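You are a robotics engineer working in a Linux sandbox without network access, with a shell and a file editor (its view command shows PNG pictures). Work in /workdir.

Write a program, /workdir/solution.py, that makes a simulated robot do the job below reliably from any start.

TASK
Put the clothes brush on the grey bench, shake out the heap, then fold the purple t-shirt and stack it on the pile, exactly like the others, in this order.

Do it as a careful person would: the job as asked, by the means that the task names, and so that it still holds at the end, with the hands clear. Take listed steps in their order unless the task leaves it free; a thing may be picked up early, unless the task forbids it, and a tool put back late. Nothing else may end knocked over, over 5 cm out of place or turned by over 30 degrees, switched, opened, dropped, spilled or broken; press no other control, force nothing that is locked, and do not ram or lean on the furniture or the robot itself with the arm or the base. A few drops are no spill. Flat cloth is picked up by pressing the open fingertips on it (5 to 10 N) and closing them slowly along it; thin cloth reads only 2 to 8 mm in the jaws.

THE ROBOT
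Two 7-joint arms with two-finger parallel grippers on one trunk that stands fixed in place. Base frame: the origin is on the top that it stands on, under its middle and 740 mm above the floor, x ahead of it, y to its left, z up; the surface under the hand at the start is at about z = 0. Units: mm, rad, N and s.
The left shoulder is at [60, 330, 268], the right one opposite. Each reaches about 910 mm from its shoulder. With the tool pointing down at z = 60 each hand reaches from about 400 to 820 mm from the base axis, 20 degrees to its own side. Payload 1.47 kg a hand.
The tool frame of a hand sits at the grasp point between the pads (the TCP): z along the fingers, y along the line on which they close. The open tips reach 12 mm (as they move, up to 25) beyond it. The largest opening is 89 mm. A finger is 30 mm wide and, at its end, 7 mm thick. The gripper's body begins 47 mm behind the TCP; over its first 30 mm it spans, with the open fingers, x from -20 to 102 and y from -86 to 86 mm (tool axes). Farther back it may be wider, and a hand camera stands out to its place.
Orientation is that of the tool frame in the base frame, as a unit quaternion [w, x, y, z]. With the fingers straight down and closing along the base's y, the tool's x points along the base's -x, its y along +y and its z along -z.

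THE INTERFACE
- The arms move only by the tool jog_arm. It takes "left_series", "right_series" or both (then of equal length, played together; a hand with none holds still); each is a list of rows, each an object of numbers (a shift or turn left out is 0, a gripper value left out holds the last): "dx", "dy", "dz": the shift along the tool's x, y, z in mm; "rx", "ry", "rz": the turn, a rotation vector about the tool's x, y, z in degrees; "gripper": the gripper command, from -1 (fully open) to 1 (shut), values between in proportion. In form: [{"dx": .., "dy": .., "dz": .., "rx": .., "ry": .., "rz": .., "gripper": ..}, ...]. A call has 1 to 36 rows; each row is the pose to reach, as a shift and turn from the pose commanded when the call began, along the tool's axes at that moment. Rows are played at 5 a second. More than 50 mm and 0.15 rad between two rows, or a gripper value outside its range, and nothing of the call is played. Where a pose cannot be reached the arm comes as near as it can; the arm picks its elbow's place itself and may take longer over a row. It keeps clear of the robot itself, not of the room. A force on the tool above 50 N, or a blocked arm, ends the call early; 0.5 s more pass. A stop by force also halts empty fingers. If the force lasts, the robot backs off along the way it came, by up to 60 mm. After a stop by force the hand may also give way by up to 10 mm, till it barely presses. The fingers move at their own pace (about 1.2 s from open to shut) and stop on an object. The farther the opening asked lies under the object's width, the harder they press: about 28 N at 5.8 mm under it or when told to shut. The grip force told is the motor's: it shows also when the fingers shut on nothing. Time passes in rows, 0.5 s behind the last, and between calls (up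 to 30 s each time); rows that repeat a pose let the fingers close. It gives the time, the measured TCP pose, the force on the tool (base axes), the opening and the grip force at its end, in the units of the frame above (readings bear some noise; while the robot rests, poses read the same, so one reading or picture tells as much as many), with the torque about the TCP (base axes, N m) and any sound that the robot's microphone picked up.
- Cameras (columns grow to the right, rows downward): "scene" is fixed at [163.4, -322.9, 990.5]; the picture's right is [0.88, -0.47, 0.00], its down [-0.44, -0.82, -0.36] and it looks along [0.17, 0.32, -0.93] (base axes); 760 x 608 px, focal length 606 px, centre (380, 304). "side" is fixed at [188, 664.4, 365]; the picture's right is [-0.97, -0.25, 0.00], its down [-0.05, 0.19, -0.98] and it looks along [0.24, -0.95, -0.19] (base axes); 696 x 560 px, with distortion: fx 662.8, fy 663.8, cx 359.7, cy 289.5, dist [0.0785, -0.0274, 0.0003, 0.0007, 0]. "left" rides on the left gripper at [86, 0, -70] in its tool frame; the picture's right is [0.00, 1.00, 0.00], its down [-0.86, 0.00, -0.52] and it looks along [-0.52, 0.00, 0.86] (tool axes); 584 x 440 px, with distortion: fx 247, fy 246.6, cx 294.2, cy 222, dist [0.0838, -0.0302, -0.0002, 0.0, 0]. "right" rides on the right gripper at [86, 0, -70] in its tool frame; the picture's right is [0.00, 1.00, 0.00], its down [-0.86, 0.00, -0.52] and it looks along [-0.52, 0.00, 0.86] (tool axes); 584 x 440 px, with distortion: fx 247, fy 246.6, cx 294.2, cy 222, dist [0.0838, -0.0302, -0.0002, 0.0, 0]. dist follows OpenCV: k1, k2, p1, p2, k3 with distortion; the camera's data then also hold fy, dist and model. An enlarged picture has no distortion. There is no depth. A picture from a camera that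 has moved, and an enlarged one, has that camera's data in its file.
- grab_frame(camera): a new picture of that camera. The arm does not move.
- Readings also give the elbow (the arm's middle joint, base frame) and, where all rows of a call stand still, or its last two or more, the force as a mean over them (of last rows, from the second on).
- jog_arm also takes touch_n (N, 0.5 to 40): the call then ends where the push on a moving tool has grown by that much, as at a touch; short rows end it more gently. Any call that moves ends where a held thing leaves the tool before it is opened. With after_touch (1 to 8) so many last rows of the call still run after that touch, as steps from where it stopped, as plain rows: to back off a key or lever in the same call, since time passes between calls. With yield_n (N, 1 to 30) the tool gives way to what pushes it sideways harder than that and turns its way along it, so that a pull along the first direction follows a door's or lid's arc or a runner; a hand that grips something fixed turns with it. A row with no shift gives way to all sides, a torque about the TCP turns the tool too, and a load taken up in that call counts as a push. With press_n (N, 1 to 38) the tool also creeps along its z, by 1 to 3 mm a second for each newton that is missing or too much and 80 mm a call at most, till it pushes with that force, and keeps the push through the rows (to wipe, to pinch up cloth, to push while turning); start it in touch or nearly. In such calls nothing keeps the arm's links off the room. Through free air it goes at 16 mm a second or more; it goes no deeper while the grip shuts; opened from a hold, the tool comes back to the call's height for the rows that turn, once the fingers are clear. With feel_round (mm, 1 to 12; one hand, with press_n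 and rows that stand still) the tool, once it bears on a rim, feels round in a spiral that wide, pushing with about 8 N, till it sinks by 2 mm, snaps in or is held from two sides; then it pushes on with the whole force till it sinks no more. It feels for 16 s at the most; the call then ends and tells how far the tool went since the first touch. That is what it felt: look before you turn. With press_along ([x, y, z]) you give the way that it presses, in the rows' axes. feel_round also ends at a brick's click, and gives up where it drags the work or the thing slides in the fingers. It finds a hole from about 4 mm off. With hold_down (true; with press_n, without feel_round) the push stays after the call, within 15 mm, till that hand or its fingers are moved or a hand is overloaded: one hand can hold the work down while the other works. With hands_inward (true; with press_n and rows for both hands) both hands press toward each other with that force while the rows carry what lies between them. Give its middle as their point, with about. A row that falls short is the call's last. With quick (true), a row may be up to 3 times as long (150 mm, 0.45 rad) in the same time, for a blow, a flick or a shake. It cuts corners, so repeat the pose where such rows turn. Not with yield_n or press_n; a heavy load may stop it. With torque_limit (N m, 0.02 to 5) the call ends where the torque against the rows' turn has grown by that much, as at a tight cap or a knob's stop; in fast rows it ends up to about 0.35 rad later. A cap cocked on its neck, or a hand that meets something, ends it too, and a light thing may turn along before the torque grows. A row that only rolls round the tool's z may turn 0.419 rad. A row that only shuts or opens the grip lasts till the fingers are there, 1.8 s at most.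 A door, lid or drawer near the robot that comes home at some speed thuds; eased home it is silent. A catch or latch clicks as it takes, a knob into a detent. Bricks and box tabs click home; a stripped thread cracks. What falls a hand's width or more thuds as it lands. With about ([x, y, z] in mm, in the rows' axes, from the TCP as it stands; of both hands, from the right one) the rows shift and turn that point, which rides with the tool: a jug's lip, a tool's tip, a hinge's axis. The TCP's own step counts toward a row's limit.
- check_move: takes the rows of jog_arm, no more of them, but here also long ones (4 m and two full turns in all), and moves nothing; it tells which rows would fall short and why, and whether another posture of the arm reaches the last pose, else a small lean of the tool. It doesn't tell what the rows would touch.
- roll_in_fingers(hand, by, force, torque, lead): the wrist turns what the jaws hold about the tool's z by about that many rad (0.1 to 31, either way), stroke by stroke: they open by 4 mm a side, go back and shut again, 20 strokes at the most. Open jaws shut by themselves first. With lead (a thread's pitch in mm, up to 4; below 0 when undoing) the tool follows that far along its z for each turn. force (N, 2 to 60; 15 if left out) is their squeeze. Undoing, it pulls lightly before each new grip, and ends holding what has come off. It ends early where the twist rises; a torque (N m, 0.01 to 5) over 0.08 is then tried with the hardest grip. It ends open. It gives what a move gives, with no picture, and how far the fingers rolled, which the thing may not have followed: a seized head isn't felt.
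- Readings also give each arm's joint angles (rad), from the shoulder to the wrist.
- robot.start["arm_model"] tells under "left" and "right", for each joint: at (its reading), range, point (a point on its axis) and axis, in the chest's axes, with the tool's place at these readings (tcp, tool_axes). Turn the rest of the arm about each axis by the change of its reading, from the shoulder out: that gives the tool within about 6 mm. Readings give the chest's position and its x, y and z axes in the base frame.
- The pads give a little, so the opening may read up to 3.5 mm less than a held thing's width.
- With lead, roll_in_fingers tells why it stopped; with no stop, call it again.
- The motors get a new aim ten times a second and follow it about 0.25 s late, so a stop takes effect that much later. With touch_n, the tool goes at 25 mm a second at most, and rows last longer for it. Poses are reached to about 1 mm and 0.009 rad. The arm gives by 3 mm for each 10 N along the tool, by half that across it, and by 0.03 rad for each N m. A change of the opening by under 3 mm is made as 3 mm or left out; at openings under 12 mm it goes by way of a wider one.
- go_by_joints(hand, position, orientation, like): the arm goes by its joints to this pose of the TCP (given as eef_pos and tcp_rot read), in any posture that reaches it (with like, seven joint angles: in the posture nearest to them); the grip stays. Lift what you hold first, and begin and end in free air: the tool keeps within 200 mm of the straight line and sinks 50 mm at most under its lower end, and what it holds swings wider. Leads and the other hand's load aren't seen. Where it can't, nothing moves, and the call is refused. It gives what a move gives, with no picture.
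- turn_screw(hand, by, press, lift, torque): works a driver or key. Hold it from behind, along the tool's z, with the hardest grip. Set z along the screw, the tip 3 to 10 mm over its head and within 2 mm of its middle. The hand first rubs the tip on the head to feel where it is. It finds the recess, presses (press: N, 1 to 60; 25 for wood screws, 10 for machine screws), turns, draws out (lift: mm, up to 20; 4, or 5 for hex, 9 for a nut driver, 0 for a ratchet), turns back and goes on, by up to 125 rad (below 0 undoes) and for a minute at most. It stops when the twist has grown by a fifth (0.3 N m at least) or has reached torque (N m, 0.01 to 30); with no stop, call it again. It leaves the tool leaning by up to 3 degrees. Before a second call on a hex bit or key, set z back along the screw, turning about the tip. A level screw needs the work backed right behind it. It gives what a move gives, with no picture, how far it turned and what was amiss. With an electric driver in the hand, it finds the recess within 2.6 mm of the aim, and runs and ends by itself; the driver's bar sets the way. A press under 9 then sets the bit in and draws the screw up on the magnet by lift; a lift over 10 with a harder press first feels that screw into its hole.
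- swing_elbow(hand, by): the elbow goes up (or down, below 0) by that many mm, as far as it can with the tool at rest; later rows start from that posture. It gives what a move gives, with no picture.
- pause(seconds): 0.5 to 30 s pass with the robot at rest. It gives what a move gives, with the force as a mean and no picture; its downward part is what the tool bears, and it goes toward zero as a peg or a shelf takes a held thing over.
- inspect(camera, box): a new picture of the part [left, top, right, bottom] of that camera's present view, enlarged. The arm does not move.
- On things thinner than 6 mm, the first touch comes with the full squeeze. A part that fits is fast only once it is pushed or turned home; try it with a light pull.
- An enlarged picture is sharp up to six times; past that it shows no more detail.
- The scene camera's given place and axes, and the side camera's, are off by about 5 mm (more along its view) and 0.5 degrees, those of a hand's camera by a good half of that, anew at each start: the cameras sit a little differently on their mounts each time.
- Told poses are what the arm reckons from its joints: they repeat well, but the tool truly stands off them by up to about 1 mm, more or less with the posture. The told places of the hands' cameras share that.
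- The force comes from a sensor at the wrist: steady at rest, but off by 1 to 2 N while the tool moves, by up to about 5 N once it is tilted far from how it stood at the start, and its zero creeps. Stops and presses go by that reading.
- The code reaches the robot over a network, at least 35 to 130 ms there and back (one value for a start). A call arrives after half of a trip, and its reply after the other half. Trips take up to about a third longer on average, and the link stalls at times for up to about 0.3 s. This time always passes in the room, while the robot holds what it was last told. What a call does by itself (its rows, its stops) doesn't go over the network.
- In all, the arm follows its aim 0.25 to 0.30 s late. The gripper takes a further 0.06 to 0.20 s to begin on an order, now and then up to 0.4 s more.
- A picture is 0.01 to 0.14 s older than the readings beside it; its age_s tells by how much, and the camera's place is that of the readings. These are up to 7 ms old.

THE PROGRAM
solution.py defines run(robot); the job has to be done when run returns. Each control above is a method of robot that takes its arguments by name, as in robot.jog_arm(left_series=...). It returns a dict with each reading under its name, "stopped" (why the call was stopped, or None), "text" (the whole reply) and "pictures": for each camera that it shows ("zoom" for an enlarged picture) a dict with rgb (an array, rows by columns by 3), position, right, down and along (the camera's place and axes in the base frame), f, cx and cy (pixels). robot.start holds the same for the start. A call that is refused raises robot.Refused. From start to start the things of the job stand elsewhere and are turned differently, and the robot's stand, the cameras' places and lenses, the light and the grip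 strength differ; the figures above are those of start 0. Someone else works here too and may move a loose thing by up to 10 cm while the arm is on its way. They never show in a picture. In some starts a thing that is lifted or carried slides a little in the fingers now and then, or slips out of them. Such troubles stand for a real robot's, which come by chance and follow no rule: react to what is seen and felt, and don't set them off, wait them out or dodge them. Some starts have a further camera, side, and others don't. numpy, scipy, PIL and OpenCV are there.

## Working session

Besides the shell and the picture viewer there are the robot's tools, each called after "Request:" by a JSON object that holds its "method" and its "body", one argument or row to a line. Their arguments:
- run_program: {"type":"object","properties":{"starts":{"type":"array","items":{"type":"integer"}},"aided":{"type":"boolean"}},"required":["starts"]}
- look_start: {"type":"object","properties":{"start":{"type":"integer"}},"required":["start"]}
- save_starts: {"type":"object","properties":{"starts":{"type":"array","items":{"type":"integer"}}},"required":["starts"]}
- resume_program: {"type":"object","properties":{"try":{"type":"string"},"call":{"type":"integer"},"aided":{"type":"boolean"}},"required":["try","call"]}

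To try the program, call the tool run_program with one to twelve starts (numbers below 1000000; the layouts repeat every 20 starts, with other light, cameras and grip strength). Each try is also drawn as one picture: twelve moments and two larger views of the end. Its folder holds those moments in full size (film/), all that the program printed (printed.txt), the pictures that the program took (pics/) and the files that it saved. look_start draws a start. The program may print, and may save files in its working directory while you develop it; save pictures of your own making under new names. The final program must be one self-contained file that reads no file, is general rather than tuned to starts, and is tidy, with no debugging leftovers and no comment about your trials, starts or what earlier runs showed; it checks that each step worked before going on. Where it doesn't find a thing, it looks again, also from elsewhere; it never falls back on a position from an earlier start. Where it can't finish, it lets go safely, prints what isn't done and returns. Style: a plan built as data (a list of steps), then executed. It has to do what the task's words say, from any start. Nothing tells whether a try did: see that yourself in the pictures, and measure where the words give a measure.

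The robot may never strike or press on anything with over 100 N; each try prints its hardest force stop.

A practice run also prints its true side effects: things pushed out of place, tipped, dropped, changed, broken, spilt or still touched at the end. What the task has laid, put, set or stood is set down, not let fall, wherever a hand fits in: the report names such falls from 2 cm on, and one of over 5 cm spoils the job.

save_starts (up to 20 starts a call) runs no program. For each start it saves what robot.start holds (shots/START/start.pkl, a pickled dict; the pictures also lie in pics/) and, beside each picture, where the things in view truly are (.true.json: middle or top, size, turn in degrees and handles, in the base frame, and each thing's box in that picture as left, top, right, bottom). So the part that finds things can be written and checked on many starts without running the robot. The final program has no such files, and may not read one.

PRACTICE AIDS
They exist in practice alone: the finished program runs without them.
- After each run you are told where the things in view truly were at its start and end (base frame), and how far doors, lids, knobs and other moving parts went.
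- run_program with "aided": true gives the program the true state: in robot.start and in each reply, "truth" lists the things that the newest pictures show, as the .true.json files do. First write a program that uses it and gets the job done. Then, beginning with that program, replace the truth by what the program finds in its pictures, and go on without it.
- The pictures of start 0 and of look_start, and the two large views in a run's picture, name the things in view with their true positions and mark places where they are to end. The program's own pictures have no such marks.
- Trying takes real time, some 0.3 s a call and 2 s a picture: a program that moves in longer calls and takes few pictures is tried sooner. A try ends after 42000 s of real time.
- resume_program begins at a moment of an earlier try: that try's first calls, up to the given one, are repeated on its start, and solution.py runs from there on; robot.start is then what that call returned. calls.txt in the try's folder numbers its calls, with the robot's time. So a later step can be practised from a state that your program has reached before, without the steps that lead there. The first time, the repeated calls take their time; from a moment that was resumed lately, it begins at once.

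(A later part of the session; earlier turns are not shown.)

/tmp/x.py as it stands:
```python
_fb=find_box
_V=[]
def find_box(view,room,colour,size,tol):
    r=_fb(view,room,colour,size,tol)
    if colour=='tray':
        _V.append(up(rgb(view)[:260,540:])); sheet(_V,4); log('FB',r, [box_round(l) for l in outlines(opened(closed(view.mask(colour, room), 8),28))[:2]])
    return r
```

```bash
cd /workdir; cat dev/x.py; cat dev/rh.py
```

```text
def experiment(job, pile, end, low):
    release(job, pile, end, low); park(job); m = -7
    for side in (1, -1):
        path(job, [(35, m + 62 * side, 78), (100, m + 72 * side, 70), (190, m + 100 * side, 58)], opening=56, speed=14); see(job, f'fan {side}'); profile(job)
    for side in (1, -1):
        path(job, [(112, m + 55 * side, 60), (185, m + 95 * side, 51)], opening=40, speed=14); see(job, f'low fan {side}'); profile(job)

# ---- resume harness
def _ortho(job, p, z=62, size=480, px=400):
    t = np.linspace(size / 2, -size / 2, px); A, B = np.meshgrid(t, t, indexing='ij'); P = job.pile.middle + turned(np.dstack([A, B]), job.pile.angle)
    im = cv2.remap(p['rgb'], *project(p, np.dstack([P, np.full_like(A, z)])), cv2.INTER_CUBIC).astype('f4'); im = np.clip(im * 215 / np.percentile(im, 97), 0, 255).astype('u1')[..., ::-1].copy()
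    k = px / size; cv2.rectangle(im, (int(px / 2 - 143 * k), int(px / 2 - 186 * k)), (int(px / 2 + 143 * k), int(px / 2 + 186 * k)), (0, 255, 0), 1); return im
def _sidev(job, px=400):
    A, Z = np.meshgrid(np.linspace(240, -240, px), np.linspace(200, -40, px // 2)); P = job.pile.middle + A[..., None] * direction(job.pile.angle)
    try: p = job.robot.grab_frame(camera='side')['pictures']['side']
    except Exception: return np.zeros((px // 2, px, 3), 'u1')
    im = cv2.remap(p['rgb'], *project(p, np.dstack([P, Z])), cv2.INTER_CUBIC).astype('f4'); return np.clip(im * 215 / np.percentile(im, 97), 0, 255).astype('u1')[..., ::-1].copy()
_IMS = []
def see(job, tag):
    p = job.look({'right': job.pile.middle}, z=370)[0]; _truth(job, None); im = np.vstack([_ortho(job, p), _sidev(job)]); cv2.putText(im, tag, (3, 14), 0, .5, (0, 255, 255)); _IMS.append(im)
    ims = _IMS + [0 * im] * (-len(_IMS) % 4 * (len(_IMS) > 4)); cv2.imwrite('seq.png', np.vstack([np.hstack(ims[i:i + 4]) for i in range(0, len(ims), 4)]))
    t = [t for t in DBG['truth'] if 'purple' in t['name']][0]; loc = lambda P: np.column_stack([job.pile.local(np.atleast_2d(P)[:, :2]), np.atleast_2d(P)[:, 2:]]).round().astype(int).tolist()
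    _bi.print(tag, f"[{(_time.time() - DBG['t0']) / 60:.0f} min] corners", loc(t['corners']), 'own', loc(t['own_corners']), 'neck', loc(t['neck']), 'top', t['top_z'])
    return np.array(loc(t['neck'])[0], float)
def park(job):
    job.arms.move({'left': [{'z': 200}, {'place': [480, 330], 'z': 480, 'heading': 0, **UPRIGHT, 'opening': WIDE_OPEN}]})
def path(job, pts, opening=80, speed=12, across_axis=True, hand='right', **k):
    """pts: (along, across, tip height[, tilt])"""
    pile = job.pile; head = heading_along(hand, pile.at(*pts[0][:2]), pile.angle + (0 if across_axis else 90)); dz = float(np.interp(opening, *FINGER_REACH)) - TIP
    W = [{'place': pile.at(*p[:2]), 'z': p[2] + dz, 'tilt': p[3] if len(p) > 3 else 0} for p in pts]
    job.arms.move({hand: [{**W[0], 'z': 165, 'heading': head, 'slant': 0, 'opening': opening}]}); job.arms.move({hand: [W[0]]}, speed=STEADY)
    job.arms.move({hand: [*W[1:], {}]}, speed=speed, **k); job.arms.move({hand: [{'z': 165}]}, speed=STEADY)
def run(robot):
    DBG.update(log=open('log.txt', 'w'), n=0, t0=_time.time(), limit=lambda: False)
    robot.start.setdefault('arm_model', _MODEL); job = Job(robot); DBG['job'] = job
    job.room = job.arms.room = _ROOM; job.pile = job.packet = _PILE; job.stacked = True
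    job.arms.opening = dict.fromkeys(HANDS, 0.0); job.arms.holding = set(HANDS); job.arms.tilt_and_slant = dict.fromkeys(HANDS, (0.0, 5.0))
    experiment(job, job.pile, job.pile.local(job.arms.bar()[:2])[0], PILE_HEIGHT + 28)
def profile(job):
    job.packet = job.pile; pics = [job.picture('right')]; heights = 12 + PILE_HEIGHT * np.clip(1.2 - job.pile.distance(MAP) / 80, 0, 1)
    job.seen = Shirt(View(pics, heights, job.room)); edge = job.pile.local(job.seen.edge); front = edge[edge[:, 0] > 0]
    mid = np.mean(np.percentile(edge[edge[:, 0] > -20, 1], [3, 97]))
    _bi.print('   mid', round(mid), 'edges', np.percentile(edge, [1, 99], axis=0).T.round().tolist(), 'far', [round(front[np.abs(front[:, 1] - mid - y) < 10, 0].max(initial=0)) for y in range(120, -121, -20)])
    return mid, {side: np.mean([front[np.abs(front[:, 1] - mid - y * side) < 10, 0].max(initial=0) for y in (45, 65, 85, 105)]) for side in (1, -1)}
def release(job, pile, end, low, sweep=55):
    job.arms.carry([{"place": pile.at(end + 20), "z": low + 8, "slant": -10, "opening": 56}, {},
                    {"place": pile.at(end + 20 + sweep), "z": low + 6, "speed": SLOW}, {"z": low + 100, "slant": 0}])
def stroke(job, a, b, opening=60, force=3, speed=8):
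    pile = job.pile; heading = heading_along('right', pile.at(*a), pile.angle)
    job.arms.move({"right": [{"place": pile.at(*a), "z": PILE_HEIGHT + 110, "heading": heading, **UPRIGHT, "opening": opening}, {"z": PILE_HEIGHT + 18, "speed": STEADY}]})
    job.arms.move({"right": [*[{}] * 4, {"place": pile.at(*b)}, {}]}, speed=speed, press_n=force)
    job.arms.move({"right": [{"z": PILE_HEIGHT + 110}]}, speed=STEADY)
def loop(job, n=5, target=156, opening=60, lat=72, out=0):
    for _ in range(n):
        mid, far = profile(job); side = min(far, key=far.get)
        if target - far[side] < 11: break
        a = min(far[side] - 30, 2 * far[side] - target)
        stroke(job, (a, mid + lat * side), (target - 28, mid + (lat + out) * side), opening); see(job, f'side {side} from {a:.0f}')
```

```bash
cd /workdir && sed -n 258,482p dev/p4.py
```

```text
        if not all(1.2 < self.arms.gap(hand) < 24 for hand in hands):
            raise Trouble("the fingers did not shut on the cloth")
        self.arms.holding |= set(hands)

    def scoop_path(self, hand, place, inward, opening, step, steepest):
        """The inner finger rests on the cloth at a place, while the outer one slides up to it, lower by a step."""
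        gaps = np.array([*np.arange(opening, 15.0, -6.0), 8.0])
        beyond = np.interp(gaps, *FINGER_REACH) - TIP
        heading = wrap(inward - 90, 0, 180)
        for limit, tilt in itertools.product((steepest, steepest / 2), sorted(range(-30, 31, 2), key=abs)):
            slant = np.minimum(np.arcsin(step / (np.maximum(gaps, 18) + FINGER)), math.radians(limit))
            back = gaps / 2 * np.cos(slant) + beyond * np.sin(slant)
            z = (gaps / 2 + FINGER) * np.sin(slant) + beyond * np.cos(slant) + abs(tilt) / 4 + 3 * (gaps < 15)
            poses = np.column_stack([place - np.outer(back, direction(inward)), z, np.tile([heading, 0, tilt], (len(gaps), 1)),
                                     np.sign(wrap(inward - heading)) * np.degrees(slant), gaps * (gaps > 15)])
            if np.min(self.room.margins(hand, poses)) >= 0:
                return [{name: pose[index] for name, index in Arms.POSE.items()} for pose in poses]
        raise Trouble("the place to scoop is out of reach")

    def scoop(self, spots, *how):
        """Take all the layers of the folded shirt; a plain pinch would get only the top ones."""
        paths = {hand: self.scoop_path(hand, place, *how) for hand, place in spots.items()}
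        self.arms.move({hand: [{**path[0], "z": 135}] for hand, path in paths.items()})
        self.descend({hand: path[0]["z"] + 6 for hand, path in paths.items()})
        self.arms.move({hand: [{}] * 6 for hand in paths}, speed=STEADY, press_n=6)
        raised = {hand: min(self.arms.pose(hand)[2] - path[0]["z"], 3) for hand, path in paths.items()}
        for ease in (0, 3, 6):
            rest = {hand: [{**point, "z": point["z"] + raised[hand] + ease} for point in path[1:] if point["opening"] <= self.arms.gap(hand)]
                    for hand, path in paths.items()}
            if not self.arms.move({hand: [*path, {}, {}] for hand, path in rest.items()}, speed=STEADY, touch_n=22):
                break
        self.check_caught(spots)

    def lay(self, start, end, slope_from, low, width=None):
        """Let what hangs from the bar come down at 45 degrees between two places, and let go of it."""
        run = length(end - start)
        slope = min(run, slope_from - low)
        width = width or self.arms.bar()[5]
        self.arms.carry([{"place": start, "z": slope_from},
                         {"place": start + (end - start) * slope / run, "z": slope_from - slope},
                         {"place": end, "z": low, "width": width, "speed": SLOW}, {},
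                         {"opening": 36}, {}, {"z": low + 90}])

    def note_hold(self, middle, width, trail, slack=0.0):
        trail = np.array([trail, 0.0])
        self.face_up = False
        self.hold = Hold(middle - slack * trail + np.outer([1, -1], [0, width / 2]), trail, slack)

    # ------------------------------------------------------------ shaking out

    def pinch_edge(self, angles):
        """Take the shirt by the most pointed bit of its edge, in one of some directions. Returns whether it is a corner."""
        shirt = self.see_shirt(z=10, heaped=True)
        options = []
        for angle in angles:
            tip, inward, bulk = shirt.tip(direction(angle))
            strain, heading = self.easiest("left", tip + 28 * direction(inward), inward)
            options.append((bulk / 100 + strain / 2 + 40 * (abs(self.pile.distance(tip)) < 70), angle, tip, inward, heading, bulk))
        _, _, tip, inward, heading, bulk = min(options)
        self.rest("right")
        try:
            self.pinch({"left": (tip + 28 * direction(inward), heading)}, top=self.floor(tip) + 10)
        except Trouble:
            self.arms.move({"left": [{"z": 150, "opening": PINCH_OPENING}]})
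            self.pinch({"left": (tip + 70 * direction(inward), heading)}, top=self.floor(tip) + 15)
            return False
        return bulk < 3600 and area(shirt.mask) > 110000

    def shake_and_trail(self, high, low):
        """Shake the shirt in the left hand, and lower it along the bench, so that its lowest end lies apart."""
        start = np.array([min(270.0, self.room.back - 410), max(self.lane[0] + 110, -150.0)])
        end = np.array([370.0, min(start[1] + high - low, self.room.left - 150)])
        half_way = np.array([start[0], (start[1] + end[1]) / 2])
        up, down = {"z": high}, {"z": high - 110}
        self.arms.move({"left": [{"place": start + [20, 60], "z": 500, "heading": outward("left", start)}, {"place": start, **up},
                                 down, down, up, up, down, down, up, up, up, {"z": high - 40, "speed": 55},
                                 {"place": half_way, "z": (high + low) / 2 - 30, "speed": 55},
                                 {"place": end, "z": low, "heading": outward("left", end), "speed": 55}]})
        return start, end

    def pinch_tail(self, start, end):
        """Take the end of the trailed shirt with the right hand, if it hung at full length."""
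        view = View(self.look({"right": np.minimum(start + 0.3 * (end - start), [400, 130])}, z=280, heading=0), 6.0, self.room)
        if area(opened(view.mask("shirt"), 20)) < 15000:
            return False
        tip, inward, _ = Shirt(view).tip(direction(bearing(start - end)))
        place = tip + 26 * direction(inward)
        strain, heading = self.easiest("right", place, inward)
        if length(place - end) < 0.6 * length(start - end) or strain == math.inf:
            return False
        self.pinch({"right": (place, heading)}, top=8)
        return True

    def take_off_pile(self):
        """A shirt that came to lie badly on the pile goes back onto the bench."""
        view = View(self.look({self.work_with("right"): self.pile.middle}, z=370), PILE_HEIGHT + 12, self.room)
        if area(view.mask("shirt") & (self.pile.distance(MAP) < 0)) > 15000:
            place = Shirt(view).inside(self.pile.at(90, 90), 35)
            self.pinch({"right": (place, self.easiest("right", place, self.pile.angle)[1])}, top=self.floor(place) + 15)
            lane = np.array([370, min(self.hem_y + 360, 300)])
            self.arms.move({"right": [{"z": 340}, {"place": lane, "z": 300, "heading": 45},
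                                      {"z": 50}, {"opening": 60}, {}, {"z": 220}]}, speed=70)
        self.stacked = False

    def shake_out(self):
        """The lowest point of a hanging shirt is a corner, so end with a corner in each hand."""
        if self.stacked:
            self.take_off_pile()
        corner, self.corner = self.corner, None
        if corner:
            self.pinch({self.work_with("left"): corner})
        by_corner = bool(corner) or self.pinch_edge(range(-180, 180, 15))
        for _ in range(4):
            start, end = self.shake_and_trail(*((840, 300) if by_corner else (740, 160)))
            if by_corner and self.pinch_tail(start, end):
                self.stretch(540)
                return self.lay_away(470)
            self.arms.move({"left": [{"place": end + [110, 20], "z": 40}, {"opening": 60}, {}, {"z": 200}]}, speed=70)
            self.pinch_edge(bearing(start - end) + np.array([-15, 0, 15]))
            by_corner = True
        raise Trouble("the shirt does not hang loose")

    def stretch(self, width, shakes=2):
        """Lift the shirt, draw the hands apart till it pulls, and shake it."""
        self.arms.carry([{"z": 100}, {"place": [HANG_X + 40, self.hem_y + 320], "z": 580, "angle": 90, "width": width}, {}], speed=80)
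        if not self.arms.carry([{"width": 820}], speed=5, touch_n=3):
            raise Trouble("the shirt does not come taut")
        width = self.arms.bar()[5] - 6
        up, down = {"z": 580}, {"z": 490}
        self.arms.carry([{"width": width - 10}, *[down, down, up, up] * shakes, {"width": width}], speed=FAST)

    def lay_away(self, depth):
        """Lay the stretched shirt down so that the hands end at the wall."""
        y, width = sum(self.lane) / 2, self.arms.bar()[5]
        start, end = np.array([HANG_X, y]), np.array([self.room.back - 68, y])
        slope_from = np.clip(depth - 15, end[0] - start[0], 520)
        self.lay(start, end, slope_from, 14, min(width, self.lane[1] - self.lane[0] - 50))
        self.note_hold(end, width, -1, slope_from - (end[0] - start[0]))

    def lay_toward(self):
        """Lay the stretched shirt down so that the hands end near the robot; what hung on the far side ends on top."""
        y, width = self.hem_y + 320, self.arms.bar()[5]
        start, end = np.array([self.room.back - 75, y]), np.array([np.clip(self.room.back - 455, 180, 265), y])
        self.arms.carry([{"place": [min(start[0], 420), y], "z": 530}, {"place": start + [27, 0], "z": 515}, {}])
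        self.lay(start, end, length(end - start) - 10, 14)
        self.note_hold(end - [PLEAT, 0], width, 1)

    # ------------------------------------------------------------ spreading

    def see_fit(self):
        self.fit = Fit.best(self.see_shirt(), self.hold)
        self.face_up |= self.fit.face_up()

    def best_pair(self):
        """Of the landmarks in sight, the two that bring the shirt nearest to lying spread with its hem to the right."""
        ranks = {("shoulder", True): 0, ("sleeve", False): 2, ("shoulder", False): 2.5, ("sleeve", True): 3}
        spots, options = self.fit.spots() if self.fit.score > 150 else {}, []
        pinches = {key: self.easiest("right" if key[0] == "hem" else "left", *spots[key][:2]) for key in spots}
        upper = [key for key in spots if key[0] != "hem" and pinches[key][0] < math.inf]
        for left, right in itertools.product(upper, spots.keys() & {("hem", 1), ("hem", -1)}):
            span = spots[left][0] - spots[right][0]
            crossed = span[1] < -40 or (span[0] > 0 and span @ direction(outward("left", spots[left][0]) + 90) < 50)
            if length(span) > 230 and not crossed and pinches[right][0] < math.inf:
                ends = np.array([np.multiply(LANDMARKS[name][0], [1, side]) for name, side in (left, right)])
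                cost = ranks[left[0], left[1] == right[1]] + 2.5 * (length(ends - self.fit.held).max() < 110)
                cost += sum(spots[key][2] + pinches[key][0] / 80 for key in (left, right))
                options.append((cost, ends, {hand: (spots[key][0], pinches[key][1]) for key, hand in zip((left, right), HANDS)}))
        if options:
            return min(options, key=lambda option: option[0])[1:]
        if upper:
            key = min(upper, key=lambda key: 1.5 * (key[0] != "sleeve") + spots[key][2] + pinches[key][0] / 80)
            self.corner = spots[key][0], pinches[key][1]
        raise Trouble("no corners of the shirt can be made out that would bring its hem to the right")

    def spread(self):
        """Take better and better pairs of corners, till the shirt lies flat along the bench."""
        for _ in range(5):
            self.see_fit()
            if self.fit.fold_ends() is not None:
                return
            ends, spots = self.best_pair()
            self.pinch_through(spots)
            self.stretch(length(ends[1] - ends[0]) - 90)
            if ends[0, 1] * ends[1, 1] > 0:
                self.lay_toward()
            else:
                self.lay_away(np.abs((PATTERN - ends[0]) @ direction(bearing(ends[1] - ends[0]) + 90)).max())
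        raise Trouble("the shirt does not come to lie flat")

    # ------------------------------------------------------------ folding

    def pinch_line(self, ends):
        """Pinch a line along the bench: its shoulder end with the left hand, its hem end with the right."""
        axis = bearing(ends[1] - ends[0])
        self.pinch_through({hand: (end, self.easiest(hand, end, axis, 45)[1]) for hand, end in zip(HANDS, ends)})

    def fold_first_side(self):
        """Lifted by its far fold line and laid toward the robot, the shirt turns over, with that side folded onto it."""
        for _ in range(4):
            ends, turns_over = self.fit.fold_ends(), self.hold.trail[0] > 0
            if ends is None:
                raise Trouble("the shirt does not lie spread")
            face_up = self.face_up != turns_over
            self.pinch_line(ends)
            self.stretch(self.arms.bar()[5] - 10, shakes=0)
            self.lay_toward()
            self.face_up = face_up
            self.see_fit()
            if turns_over and not self.face_up and self.second_fold() is not None:
                return
        raise Trouble("the first side does not fold")

    def second_fold(self):
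        """Where to pinch the sleeve and the hem, and where to bring them; None unless the first fold is straight and in its place."""
        ends, shirt = self.fit.fold_ends(), self.fit.shirt
        if ends is None:
            return None
        fold = shirt.edge[(shirt.normals[:, 0] < -0.8) & (shirt.edge[:, 1] < ends[0, 1]) & (shirt.edge[:, 1] > ends[1, 1])]
        if len(fold) < 40:
            return None
        line = np.polyfit(fold[:, 1], fold[:, 0], 1)
        halves = ends[:, 0] - FOLD_ENDS[:, 1] - np.polyval(line, ends[:, 1])
        if np.abs(np.polyval(line, fold[:, 1]) - fold[:, 0]).max() > 20 or (np.abs(halves - PACKET[1] / 2) > [19, 40]).any():
            return None
        spots = {hand: self.side_grip(hand, anchor, points) for hand, anchor, points in zip(HANDS, FOLD_ENDS, (SLEEVE_GRIPS, HEM_GRIPS))}
```

```bash
cd /workdir && cat dev/p1.py
```

```text
"""Put the clothes brush on the bench, shake out the purple t-shirt, fold it and stack it on the pile.

All lengths are mm and all angles degrees, in the robot's base frame.
"""
import contextlib
import itertools
import math
import re
from dataclasses import dataclass

import cv2
import numpy as np
from scipy.spatial import cKDTree
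from scipy.spatial.transform import Rotation, Slerp


class Trouble(Exception):
    """A step did not work."""


# ---------------------------------------------------------------- plane geometry

def direction(angle):
    return np.stack([np.cos(np.radians(angle)), np.sin(np.radians(angle))], axis=-1)


def bearing(vector):
    vector = np.asarray(vector)
    return np.degrees(np.arctan2(vector[..., 1], vector[..., 0]))


def length(vector):
    return np.linalg.norm(vector, axis=-1)


def wrap(angle, about=0.0, period=360.0):
    return about + (angle - about + period / 2) % period - period / 2


def turned(points, angle):
    c, s = direction(angle)
    return np.asarray(points) @ np.array([[c, s], [-s, c]])


@dataclass
class Box:
    """A rectangle seen from above; size[0] is measured along its angle."""
    middle: np.ndarray
    size: tuple
    angle: float

    def at(self, along, across=0.0):
        return self.middle + turned([along, across], self.angle)

    def local(self, points):
        return turned(np.asarray(points) - self.middle, -self.angle)

    def corners(self):
        return np.array([self.at(a * self.size[0] / 2, b * self.size[1] / 2)
                         for a, b in ((1, 1), (1, -1), (-1, -1), (-1, 1))])

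    def distance(self, points):
        """How far points lie outside the rectangle; below zero inside it."""
        beyond = np.abs(self.local(points)) - np.array(self.size) / 2
        return length(np.maximum(beyond, 0)) + np.minimum(beyond.max(axis=-1), 0)


# ---------------------------------------------------------------- the arms and the room
# A pose is [x, y, z, heading, lean, tilt, slant, opening] of the point between the fingertips. The
# heading is the side on which the hand camera stands, so the jaws close across it. The lean tips the
# fingers away from the shoulder, which lengthens the reach and draws the camera back from the wall.
# The tilt tips them toward the heading. The slant tips them to its left, and so lowers the right one.

HANDS = ("left", "right")
SIDE = {"left": 1, "right": -1}
SHOULDER = {hand: np.array([60.0, 330.0 * SIDE[hand], 268.0]) for hand in HANDS}
FOOT_RADIUS, FOOT_HEIGHT = 72.0, 330.0
TIP = 22.0                      # fingertips beyond the TCP
FINGER = 7.0                    # thick, at its end
FINGER_REACH = ([15, 30, 45, 60, 75, 89], [24.7, 24.6, 23.1, 20.6, 16.9, 12.0])     # opening, tips beyond the TCP
WIDE_OPEN = 89.0
UPRIGHT = {"tilt": 0, "slant": 0}
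WRIST_BACK, WRIST_IN, WRIST_REACH = 269.0, 76.0, (185.0, 632.0)
UPPER_ARM, FOREARM, ELBOW_ROOM = 298.0, 351.0, 140.0
ROLL_RANGE = 150.0              # heading to either side of the arm's own direction
HULL = np.array([               # balls around the hand: tool x, y, z from the fingertips, and radius
    [0, 0, -20, 18], [0, 58, -85, 30], [0, -58, -85, 30], [92, 0, -95, 36], [0, 0, -160, 52], [0, 0, -285, 62]])
FINGERS_DOWN = Rotation.from_euler("x", 180, degrees=True)
BENCH_SIZE = (780.0, 1380.0)
SHELF_DEPTH, SHELF_HEIGHT = 315.0, 690.0
FAST, STEADY, SLOW, GENTLE = 110.0, 48.0, 25.0, 11.0    # mm a row
JAW_STEP = 11.0                 # mm of opening a row


def outward(hand, position):
    return bearing(np.asarray(position)[..., :2] - SHOULDER[hand][:2])


def orientation(hand, poses):
    out = outward(hand, poses)
    angles = np.stack([out, -poses[..., 4], poses[..., 3] - out], axis=-1)
    return Rotation.from_euler("ZYZ", angles, degrees=True) * FINGERS_DOWN * tipped(poses[..., 5:7])


def tipped(tilt_and_slant):
    return Rotation.from_euler("XY", np.asarray(tilt_and_slant)[..., ::-1], degrees=True)


def heading_along(hand, position, axis):
    """Of the two headings along an axis, the one that rolls the wrist less."""
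    return float(wrap(axis, outward(hand, position) + 10, 180))


@dataclass
class Room:
    """The edges of the bench. Walls stand behind it and to its right, and a shelf hangs over it."""
    near: float
    back: float
    right: float
    left: float

    def beyond(self, places):
        """How far places lie off the bench."""
        x, y = places[..., 0], places[..., 1]
        return np.maximum.reduce([self.near - x, x - self.back, self.right - y, y - self.left])

    def leeway(self, hand):
        """How far an elbow may stray to the side."""
        return min(150, SHOULDER[hand][1] - self.right - 135)

    def margins(self, hand, poses):
        """What is left of the arm's reach and of its distance from the room: as it folds up, and as it stretches out."""
        turns = orientation(hand, poses)
        flange = poses[:, :3] - SHOULDER[hand] - turns.apply([0, 0, WRIST_BACK])
        fingers, out = turns.apply([0, 0, 1]), flange[:, :2] / length(flange[:, :2])[:, None]
        ahead = length(flange[:, :2]) + WRIST_IN * fingers[:, 2]
        up = flange[:, 2] - WRIST_IN * (fingers[:, :2] * out).sum(axis=1)
        stretch = np.hypot(ahead, up)
        bend = np.arccos(np.clip((stretch ** 2 + UPPER_ARM ** 2 - FOREARM ** 2) / (2 * stretch * UPPER_ARM), -1, 1))
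        elbow_y = SHOULDER[hand][1] + UPPER_ARM * np.cos(np.arctan2(up, ahead) + bend) * out[:, 1]
        x, y, z = (poses[:, :3, None] + turns.as_matrix() @ HULL[:, :3].T).transpose(1, 0, 2)
        shelf = np.maximum(self.back - SHELF_DEPTH - x, SHELF_HEIGHT - z)
        other_foot = np.sqrt((x - SHOULDER[hand][0]) ** 2 + (y + SHOULDER[hand][1]) ** 2 + np.maximum(z - FOOT_HEIGHT, 0) ** 2)
        clear = np.minimum.reduce([self.back - 8 - x, y - self.right - 8, shelf, other_foot - FOOT_RADIUS]) - HULL[:, 3]
        return (np.minimum(stretch - WRIST_REACH[0], elbow_y - self.right - ELBOW_ROOM),
                np.minimum(WRIST_REACH[1] - stretch, clear.min(axis=1)))

    def lean(self, hand, poses):
        """For each pose the lean nearest to its own that fits, and the margin there."""
        poses = np.atleast_2d(np.asarray(poses, float))
        changes = np.array(sorted(range(-30, 91, 2), key=abs), float)
        trial = np.repeat(poses, len(changes), axis=0)
        trial[:, 4] = np.clip(trial[:, 4] + np.tile(changes, len(poses)), -20, 90)
        folding, stretching = (margin.reshape(len(poses), -1) for margin in self.margins(hand, trial))
        margin = np.minimum(folding, stretching)
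        margin[np.outer(np.where(folding[:, 0] < 0, 1, -1), changes) > 0] = -math.inf
        best = np.arange(len(poses)), np.argmax(np.minimum(margin, 0), axis=1)
        return trial[:, 4].reshape(margin.shape)[best], margin[best]

    def strain(self, hand, place, heading, z=5.0):
        """How awkward it is to set both fingertips down at a place; infinite where they can't be."""
        lean, margin = (value[0] for value in self.lean(hand, [*place, z, heading, 0, 0, 0]))
        roll = wrap(heading - outward(hand, place))
        slant = abs(lean * math.sin(math.radians(roll)))
        crowded = length(place) < 130 or min(length(place - SHOULDER[other][:2]) for other in HANDS) < 160
        if margin < 0 or crowded or lean > 44 or slant > 9 or abs(roll) > ROLL_RANGE:
            return math.inf
        return abs(lean) + 2 * slant


def round_the_shoulder(hand, poses):
    """A straight run of poses, bent outward where it cuts close to the arm's own shoulder."""
    offsets = poses[:, :2] - SHOULDER[hand][:2]
    radii = length(offsets)
    least = np.minimum(np.linspace(radii[0], radii[-1], len(poses)), 330)
    poses[:, :2] += offsets * np.maximum(least / radii - 1, 0)[:, None]
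    return poses


def changed(values, names, change):
    """A copy of a vector with the named entries of a waypoint put in."""
    values = values.copy()
    for name, index in names.items():
        if name in change:
            values[index] = change[name]
    return values


class Linkage:
    """An arm's joints. The robot follows the tool with the least change of them, so the elbow creeps sideways."""

    def __init__(self, hand, start):
        model = start["arm_model"][hand]
        self.hand, self.zero, self.axes = hand, np.array(model["at"]), np.array(model["axis"])
        self.points = np.array([*model["point"], model["tcp"]]) + [0, 0, SHOULDER[hand][2]]
        self.tool = Rotation.from_matrix(np.transpose(model["tool_axes"])).as_matrix()

    def forward(self, angles):
        """A point of each joint and the TCP, the joints' axes, and the tool's axes."""
        turns = list(itertools.accumulate(Rotation.from_rotvec(self.axes * (angles - self.zero)[:, None]).as_matrix(), np.matmul))
        links = np.einsum("nij,nj->ni", turns, np.diff(self.points, axis=0))
        return np.cumsum([self.points[0], *links], axis=0), np.einsum("nij,nj->ni", turns, self.axes), turns[-1] @ self.tool

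    def follow(self, angles, position, turn, steps=4, free=True):
        for _ in range(steps):
            points, axes, tool = self.forward(angles)
            error = [*(position - points[-1]) / 300, *Rotation.from_matrix(turn.as_matrix() @ tool.T).as_rotvec()]
            rates = np.vstack([np.cross(axes, points[-1] - points[:-1]).T / 300, axes.T]) * free
            step = rates.T @ np.linalg.solve(rates @ rates.T + 1e-3 * np.eye(6), error)
            angles = angles + step / max(1, np.abs(step).max() / 0.2)
        return angles

    def upright(self, position, turn):
        """The posture for a pose of the TCP with the elbow up and the wrist in the middle of its range."""
        out, side = outward(self.hand, position - turn.apply([0, 0, 247])), SIDE[self.hand]
        roll = wrap(bearing(turn.apply([0, 1, 0])) + 90 - out)
        guess = np.array([-side * math.radians(out), -0.2, 0, 1.9, 0, 1.4, side * math.radians(roll)])
        return self.follow(guess, position, turn, steps=30, free=np.arange(7) != 2)

    def drift(self, angles):
        """How far the elbow stands aside of the arm's direction, and how far the shoulder is turned off it."""
        points, _, tool = self.forward(np.asarray(angles))
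        out = outward(self.hand, points[-1] - 247 * tool[:, 2])
        return (abs((points[3] - SHOULDER[self.hand])[:2] @ direction(out + 90)),
                abs(math.degrees(angles[0]) + SIDE[self.hand] * out))


class Arms:
    """Moves the hands through waypoints. A waypoint is a dict of the values that change."""
    POSE = {"place": slice(0, 2), "z": 2, "heading": 3, "lean": 4, "tilt": 5, "slant": 6, "opening": 7}
    BAR = {"place": slice(0, 2), "z": slice(2, 4), "angle": 4, "width": 5, "slant": 6, "opening": 7}

    def __init__(self, robot):
        self.robot = robot
        self.now = robot.start
        self.linkages = {hand: Linkage(hand, robot.start) for hand in HANDS}
        self.room = None
        self.opening = dict.fromkeys(HANDS, WIDE_OPEN)
        self.tilt_and_slant = dict.fromkeys(HANDS, (0.0, 0.0))
        self.holding = set()

    def tcp(self, hand):
        w, x, y, z = self.now[hand + "_tcp_rot"]
        return np.array(self.now[hand + "_eef_pos"], float), Rotation.from_quat([x, y, z, w])

    def gap(self, hand):
        return self.now[hand + "_finger_gap"]

    def pose(self, hand):
        position, turn = self.tcp(hand)
        tip = position + turn.apply([0, 0, TIP])
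        turn = turn * tipped(self.tilt_and_slant[hand]).inv()
        fingers, out = turn.apply([0, 0, 1]), outward(hand, tip)
        lean = math.degrees(math.atan2(fingers[:2] @ direction(out), -fingers[2]))
        upright = Rotation.from_euler("YZ", [lean, -out], degrees=True) * turn
        heading = out + bearing(upright.apply([1, 0, 0]))
        return np.array([*tip, heading, lean, *self.tilt_and_slant[hand], self.opening[hand]])

    def bar(self):
        """Both hands as the ends of a bar: middle, both heights, angle from right to left, width, slant, opening."""
        left, right = self.pose("left"), self.pose("right")
        span = left[:3] - right[:3]
        return np.array([*(left[:2] + right[:2]) / 2, left[2], right[2], wrap(bearing(span), 90), length(span), *left[6:]])

    def unwind(self, hand, position, turn):
        self.now = self.robot.go_by_joints(hand=hand, position=position.tolist(), orientation=np.roll(turn.as_quat(), 1).tolist(),
                                           like=self.linkages[hand].upright(position, turn).tolist())

    def wound(self, hand, angles, position, turn):
        """Above 1 where the elbow has crept too far, and the hand is in free air to set that right."""
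        aside, off = self.linkages[hand].drift(angles)
        return max(aside / self.room.leeway(hand) / 0.5, off / 55) * (position[2] > 120 and turn.apply([0, 0, 1])[2] < -0.72)

    def keep_elbow_up(self, hand):
        """Else the elbow would meet the wall or the other arm in the end."""
        position, turn = self.tcp(hand)
        with contextlib.suppress(self.robot.Refused):
            if self.linkages[hand].drift(self.now[hand + "_joint angles"])[0] > 85 and hand in self.holding:
                self.now = self.robot.swing_elbow(hand=hand, by=200)
            if self.wound(hand, self.now[hand + "_joint angles"], position, turn) > (1.3 if hand == "left" and len(self.holding) == 2 else 0.85):
                self.unwind(hand, position, turn)

    def move(self, paths, speed=FAST, **options):
        """Play a list of waypoints for each hand named in paths."""
        here = {hand: self.pose(hand) for hand in paths}
        legs = []
        for step in itertools.zip_longest(*paths.values(), fillvalue={}):
            goal = {hand: changed(here[hand], self.POSE, {"lean": 0, **change}) for hand, change in zip(paths, step)}
            for hand, pose in goal.items():
                pose[3] = wrap(pose[3], outward(hand, pose))
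            legs.append(({hand: round_the_shoulder(hand, np.linspace(here[hand], goal[hand], 24)) for hand in paths},
                         min(change.get("speed", speed) for change in step)))
            here = goal
        return self.play(legs, **options)

    def carry(self, path, speed=STEADY, **options):
        """Play waypoints of the bar between the hands; the hands turn with it."""
        first = here = self.bar()
        start = {hand: self.pose(hand) for hand in HANDS}
        legs = []
        for change in path:
            goal = changed(here, self.BAR, change)
            bars = np.linspace(here, goal, 24)
            level = np.sqrt(np.maximum(bars[:, 5] ** 2 - (bars[:, 2] - bars[:, 3]) ** 2, 1))
            half = direction(bars[:, 4]) * level[:, None] / 2
            leg = {}
            for index, hand in enumerate(HANDS):
                place = bars[:, :2] + SIDE[hand] * half
                heading = start[hand][3] + bars[:, 4] - first[4]
                out = outward(hand, place - WRIST_BACK * np.sin(np.radians(bars[:, 6:7])) * direction(heading + 90))
                lean_and_tilt = np.linspace([0, 0] if legs else start[hand][4:6], 0, len(bars))
                leg[hand] = np.column_stack([place, bars[:, 2 + index], np.clip(heading, out - ROLL_RANGE, out + ROLL_RANGE),
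                                             lean_and_tilt, bars[:, 6:]])
            legs.append((leg, change.get("speed", speed)))
            here = goal
        return self.play(legs, **options)

    def rows(self, legs):
        """Cut legs, each a dense run of poses with a speed, into rows of TCP position, turn and opening."""
        last = {hand: (*self.tcp(hand), self.opening[hand]) for hand in legs[0][0]}
        rows = []
        for leg, speed in legs:
            tracks, cost = {}, 1e-4
            for hand, poses in leg.items():
                poses = poses.copy()
                poses[:, 4] = self.room.lean(hand, poses)[0]
                turns = Rotation.concatenate([last[hand][1], orientation(hand, poses[1:])])
                positions = np.vstack([last[hand][0], poses[1:, :3] - turns[1:].apply([0, 0, TIP])])
                swing = (turns[:-1].inv() * turns[1:]).magnitude() / (0.3 if speed > STEADY else 0.135)
                cost = np.maximum(cost, np.maximum(length(np.diff(positions, axis=0)) / speed, swing))
                tracks[hand] = positions, turns, last[hand][2], poses[-1, 7]
            spent = np.concatenate([[0], np.cumsum(cost)])
            count = math.ceil(max(spent[-1], *(abs(goal - start) / JAW_STEP - 0.5 for *_, start, goal in tracks.values())))
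            for number, mark in enumerate(np.linspace(0, spent[-1], count + 1)[1:], 1):
                for hand, (positions, turns, start, goal) in tracks.items():
                    done = JAW_STEP * (number + 0.5) >= abs(goal - start)
                    last[hand] = (np.array([np.interp(mark, spent, axis) for axis in positions.T]), Slerp(spent, turns)(mark),
                                  goal if done else start + math.copysign(JAW_STEP * (number + 0.2), goal - start))
                rows.append(dict(last))
        return rows

    def send(self, rows, options):
        series = {}
        for hand in rows[0]:
            origin, turn = self.tcp(hand)
            series[hand + "_series"] = [
                dict(zip(("dx", "dy", "dz", "rx", "ry", "rz", "gripper"),
                         map(float, [*turn.inv().apply(position - origin), *(turn.inv() * goal).as_rotvec(degrees=True),
                                     1 - 2 * opening / WIDE_OPEN])))
                for position, goal, opening in (row[hand] for row in rows)]
        self.now = self.robot.jog_arm(**series, **options)

    def play(self, legs, **options):
        """Run the legs and check the outcome. Returns whether a wanted touch ended them early."""
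        rows = self.rows(legs)
        if max(speed for _, speed in legs) > STEADY:
            options["quick"] = True
        for hand, (_, _, opening) in rows[-1].items():
            self.opening[hand], self.tilt_and_slant[hand] = opening, legs[-1][0][hand][-1, 5:7]
            if opening > 0:
                self.holding.discard(hand)
        stalls = 0
        while stalls < 6:
            count, before = self.one_call(rows), len(rows)
            self.send(rows[:count], options)
            why = self.now["stopped"]
            if any(self.gap(hand) < 0.8 for hand in self.holding):
                raise Trouble("what was held slipped out of the fingers")
            if why and "left the tool" not in why:
                if "touch_n" in options:
                    return True
                raise Trouble(f"the arm was stopped: {why}")
            if "press_n" in options:
                return False
            rows = self.left_over(rows, count, bool(why))
            stalls += len(rows) == before
            for hand in legs[0][0]:
                self.keep_elbow_up(hand)
            if not rows:
                return False
        raise Trouble("a hand does not get to its place")

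    def one_call(self, rows):
        """How many rows can be played before an elbow has to be seen to."""
        angles = {hand: np.array(self.now[hand + "_joint angles"]) for hand in rows[0]}
        limits = {hand: max(1, self.wound(hand, angles[hand], *self.tcp(hand)) + 0.5) for hand in rows[0]}
        for count, row in enumerate(rows[:36], 1):
            for hand, (position, turn, _) in row.items():
                angles[hand] = self.linkages[hand].follow(angles[hand], position, turn)
                if count > 1 and self.wound(hand, angles[hand], position, turn) > limits[hand]:
                    return count
        return count

    def left_over(self, rows, count, stopped):
        """The rows still to be played after a call. If one fell short, those after it are shifted by as much."""
        offsets = np.array([[self.tcp(hand)[0] - row[hand][0] for hand in row] for row in rows[:count]])
        away = length(offsets).max(axis=1)
        short = [int(re.findall(r"\d+", note)[0]) for name, note in self.now.items() if "out of reach" in name]
        if stopped:
            return rows[int(np.argmin(away)):]
        if not short:
            return rows[count - 1:] if len(rows) > count else []
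        index = min(short) - 1
        if away[index] > 40:
            raise Trouble("a hand does not get to its place")
        return [{hand: (position + offset, turn, opening) for (hand, (position, turn, opening)), offset in zip(row.items(), offsets[index])}
                for row in rows[index + 1:]]
```

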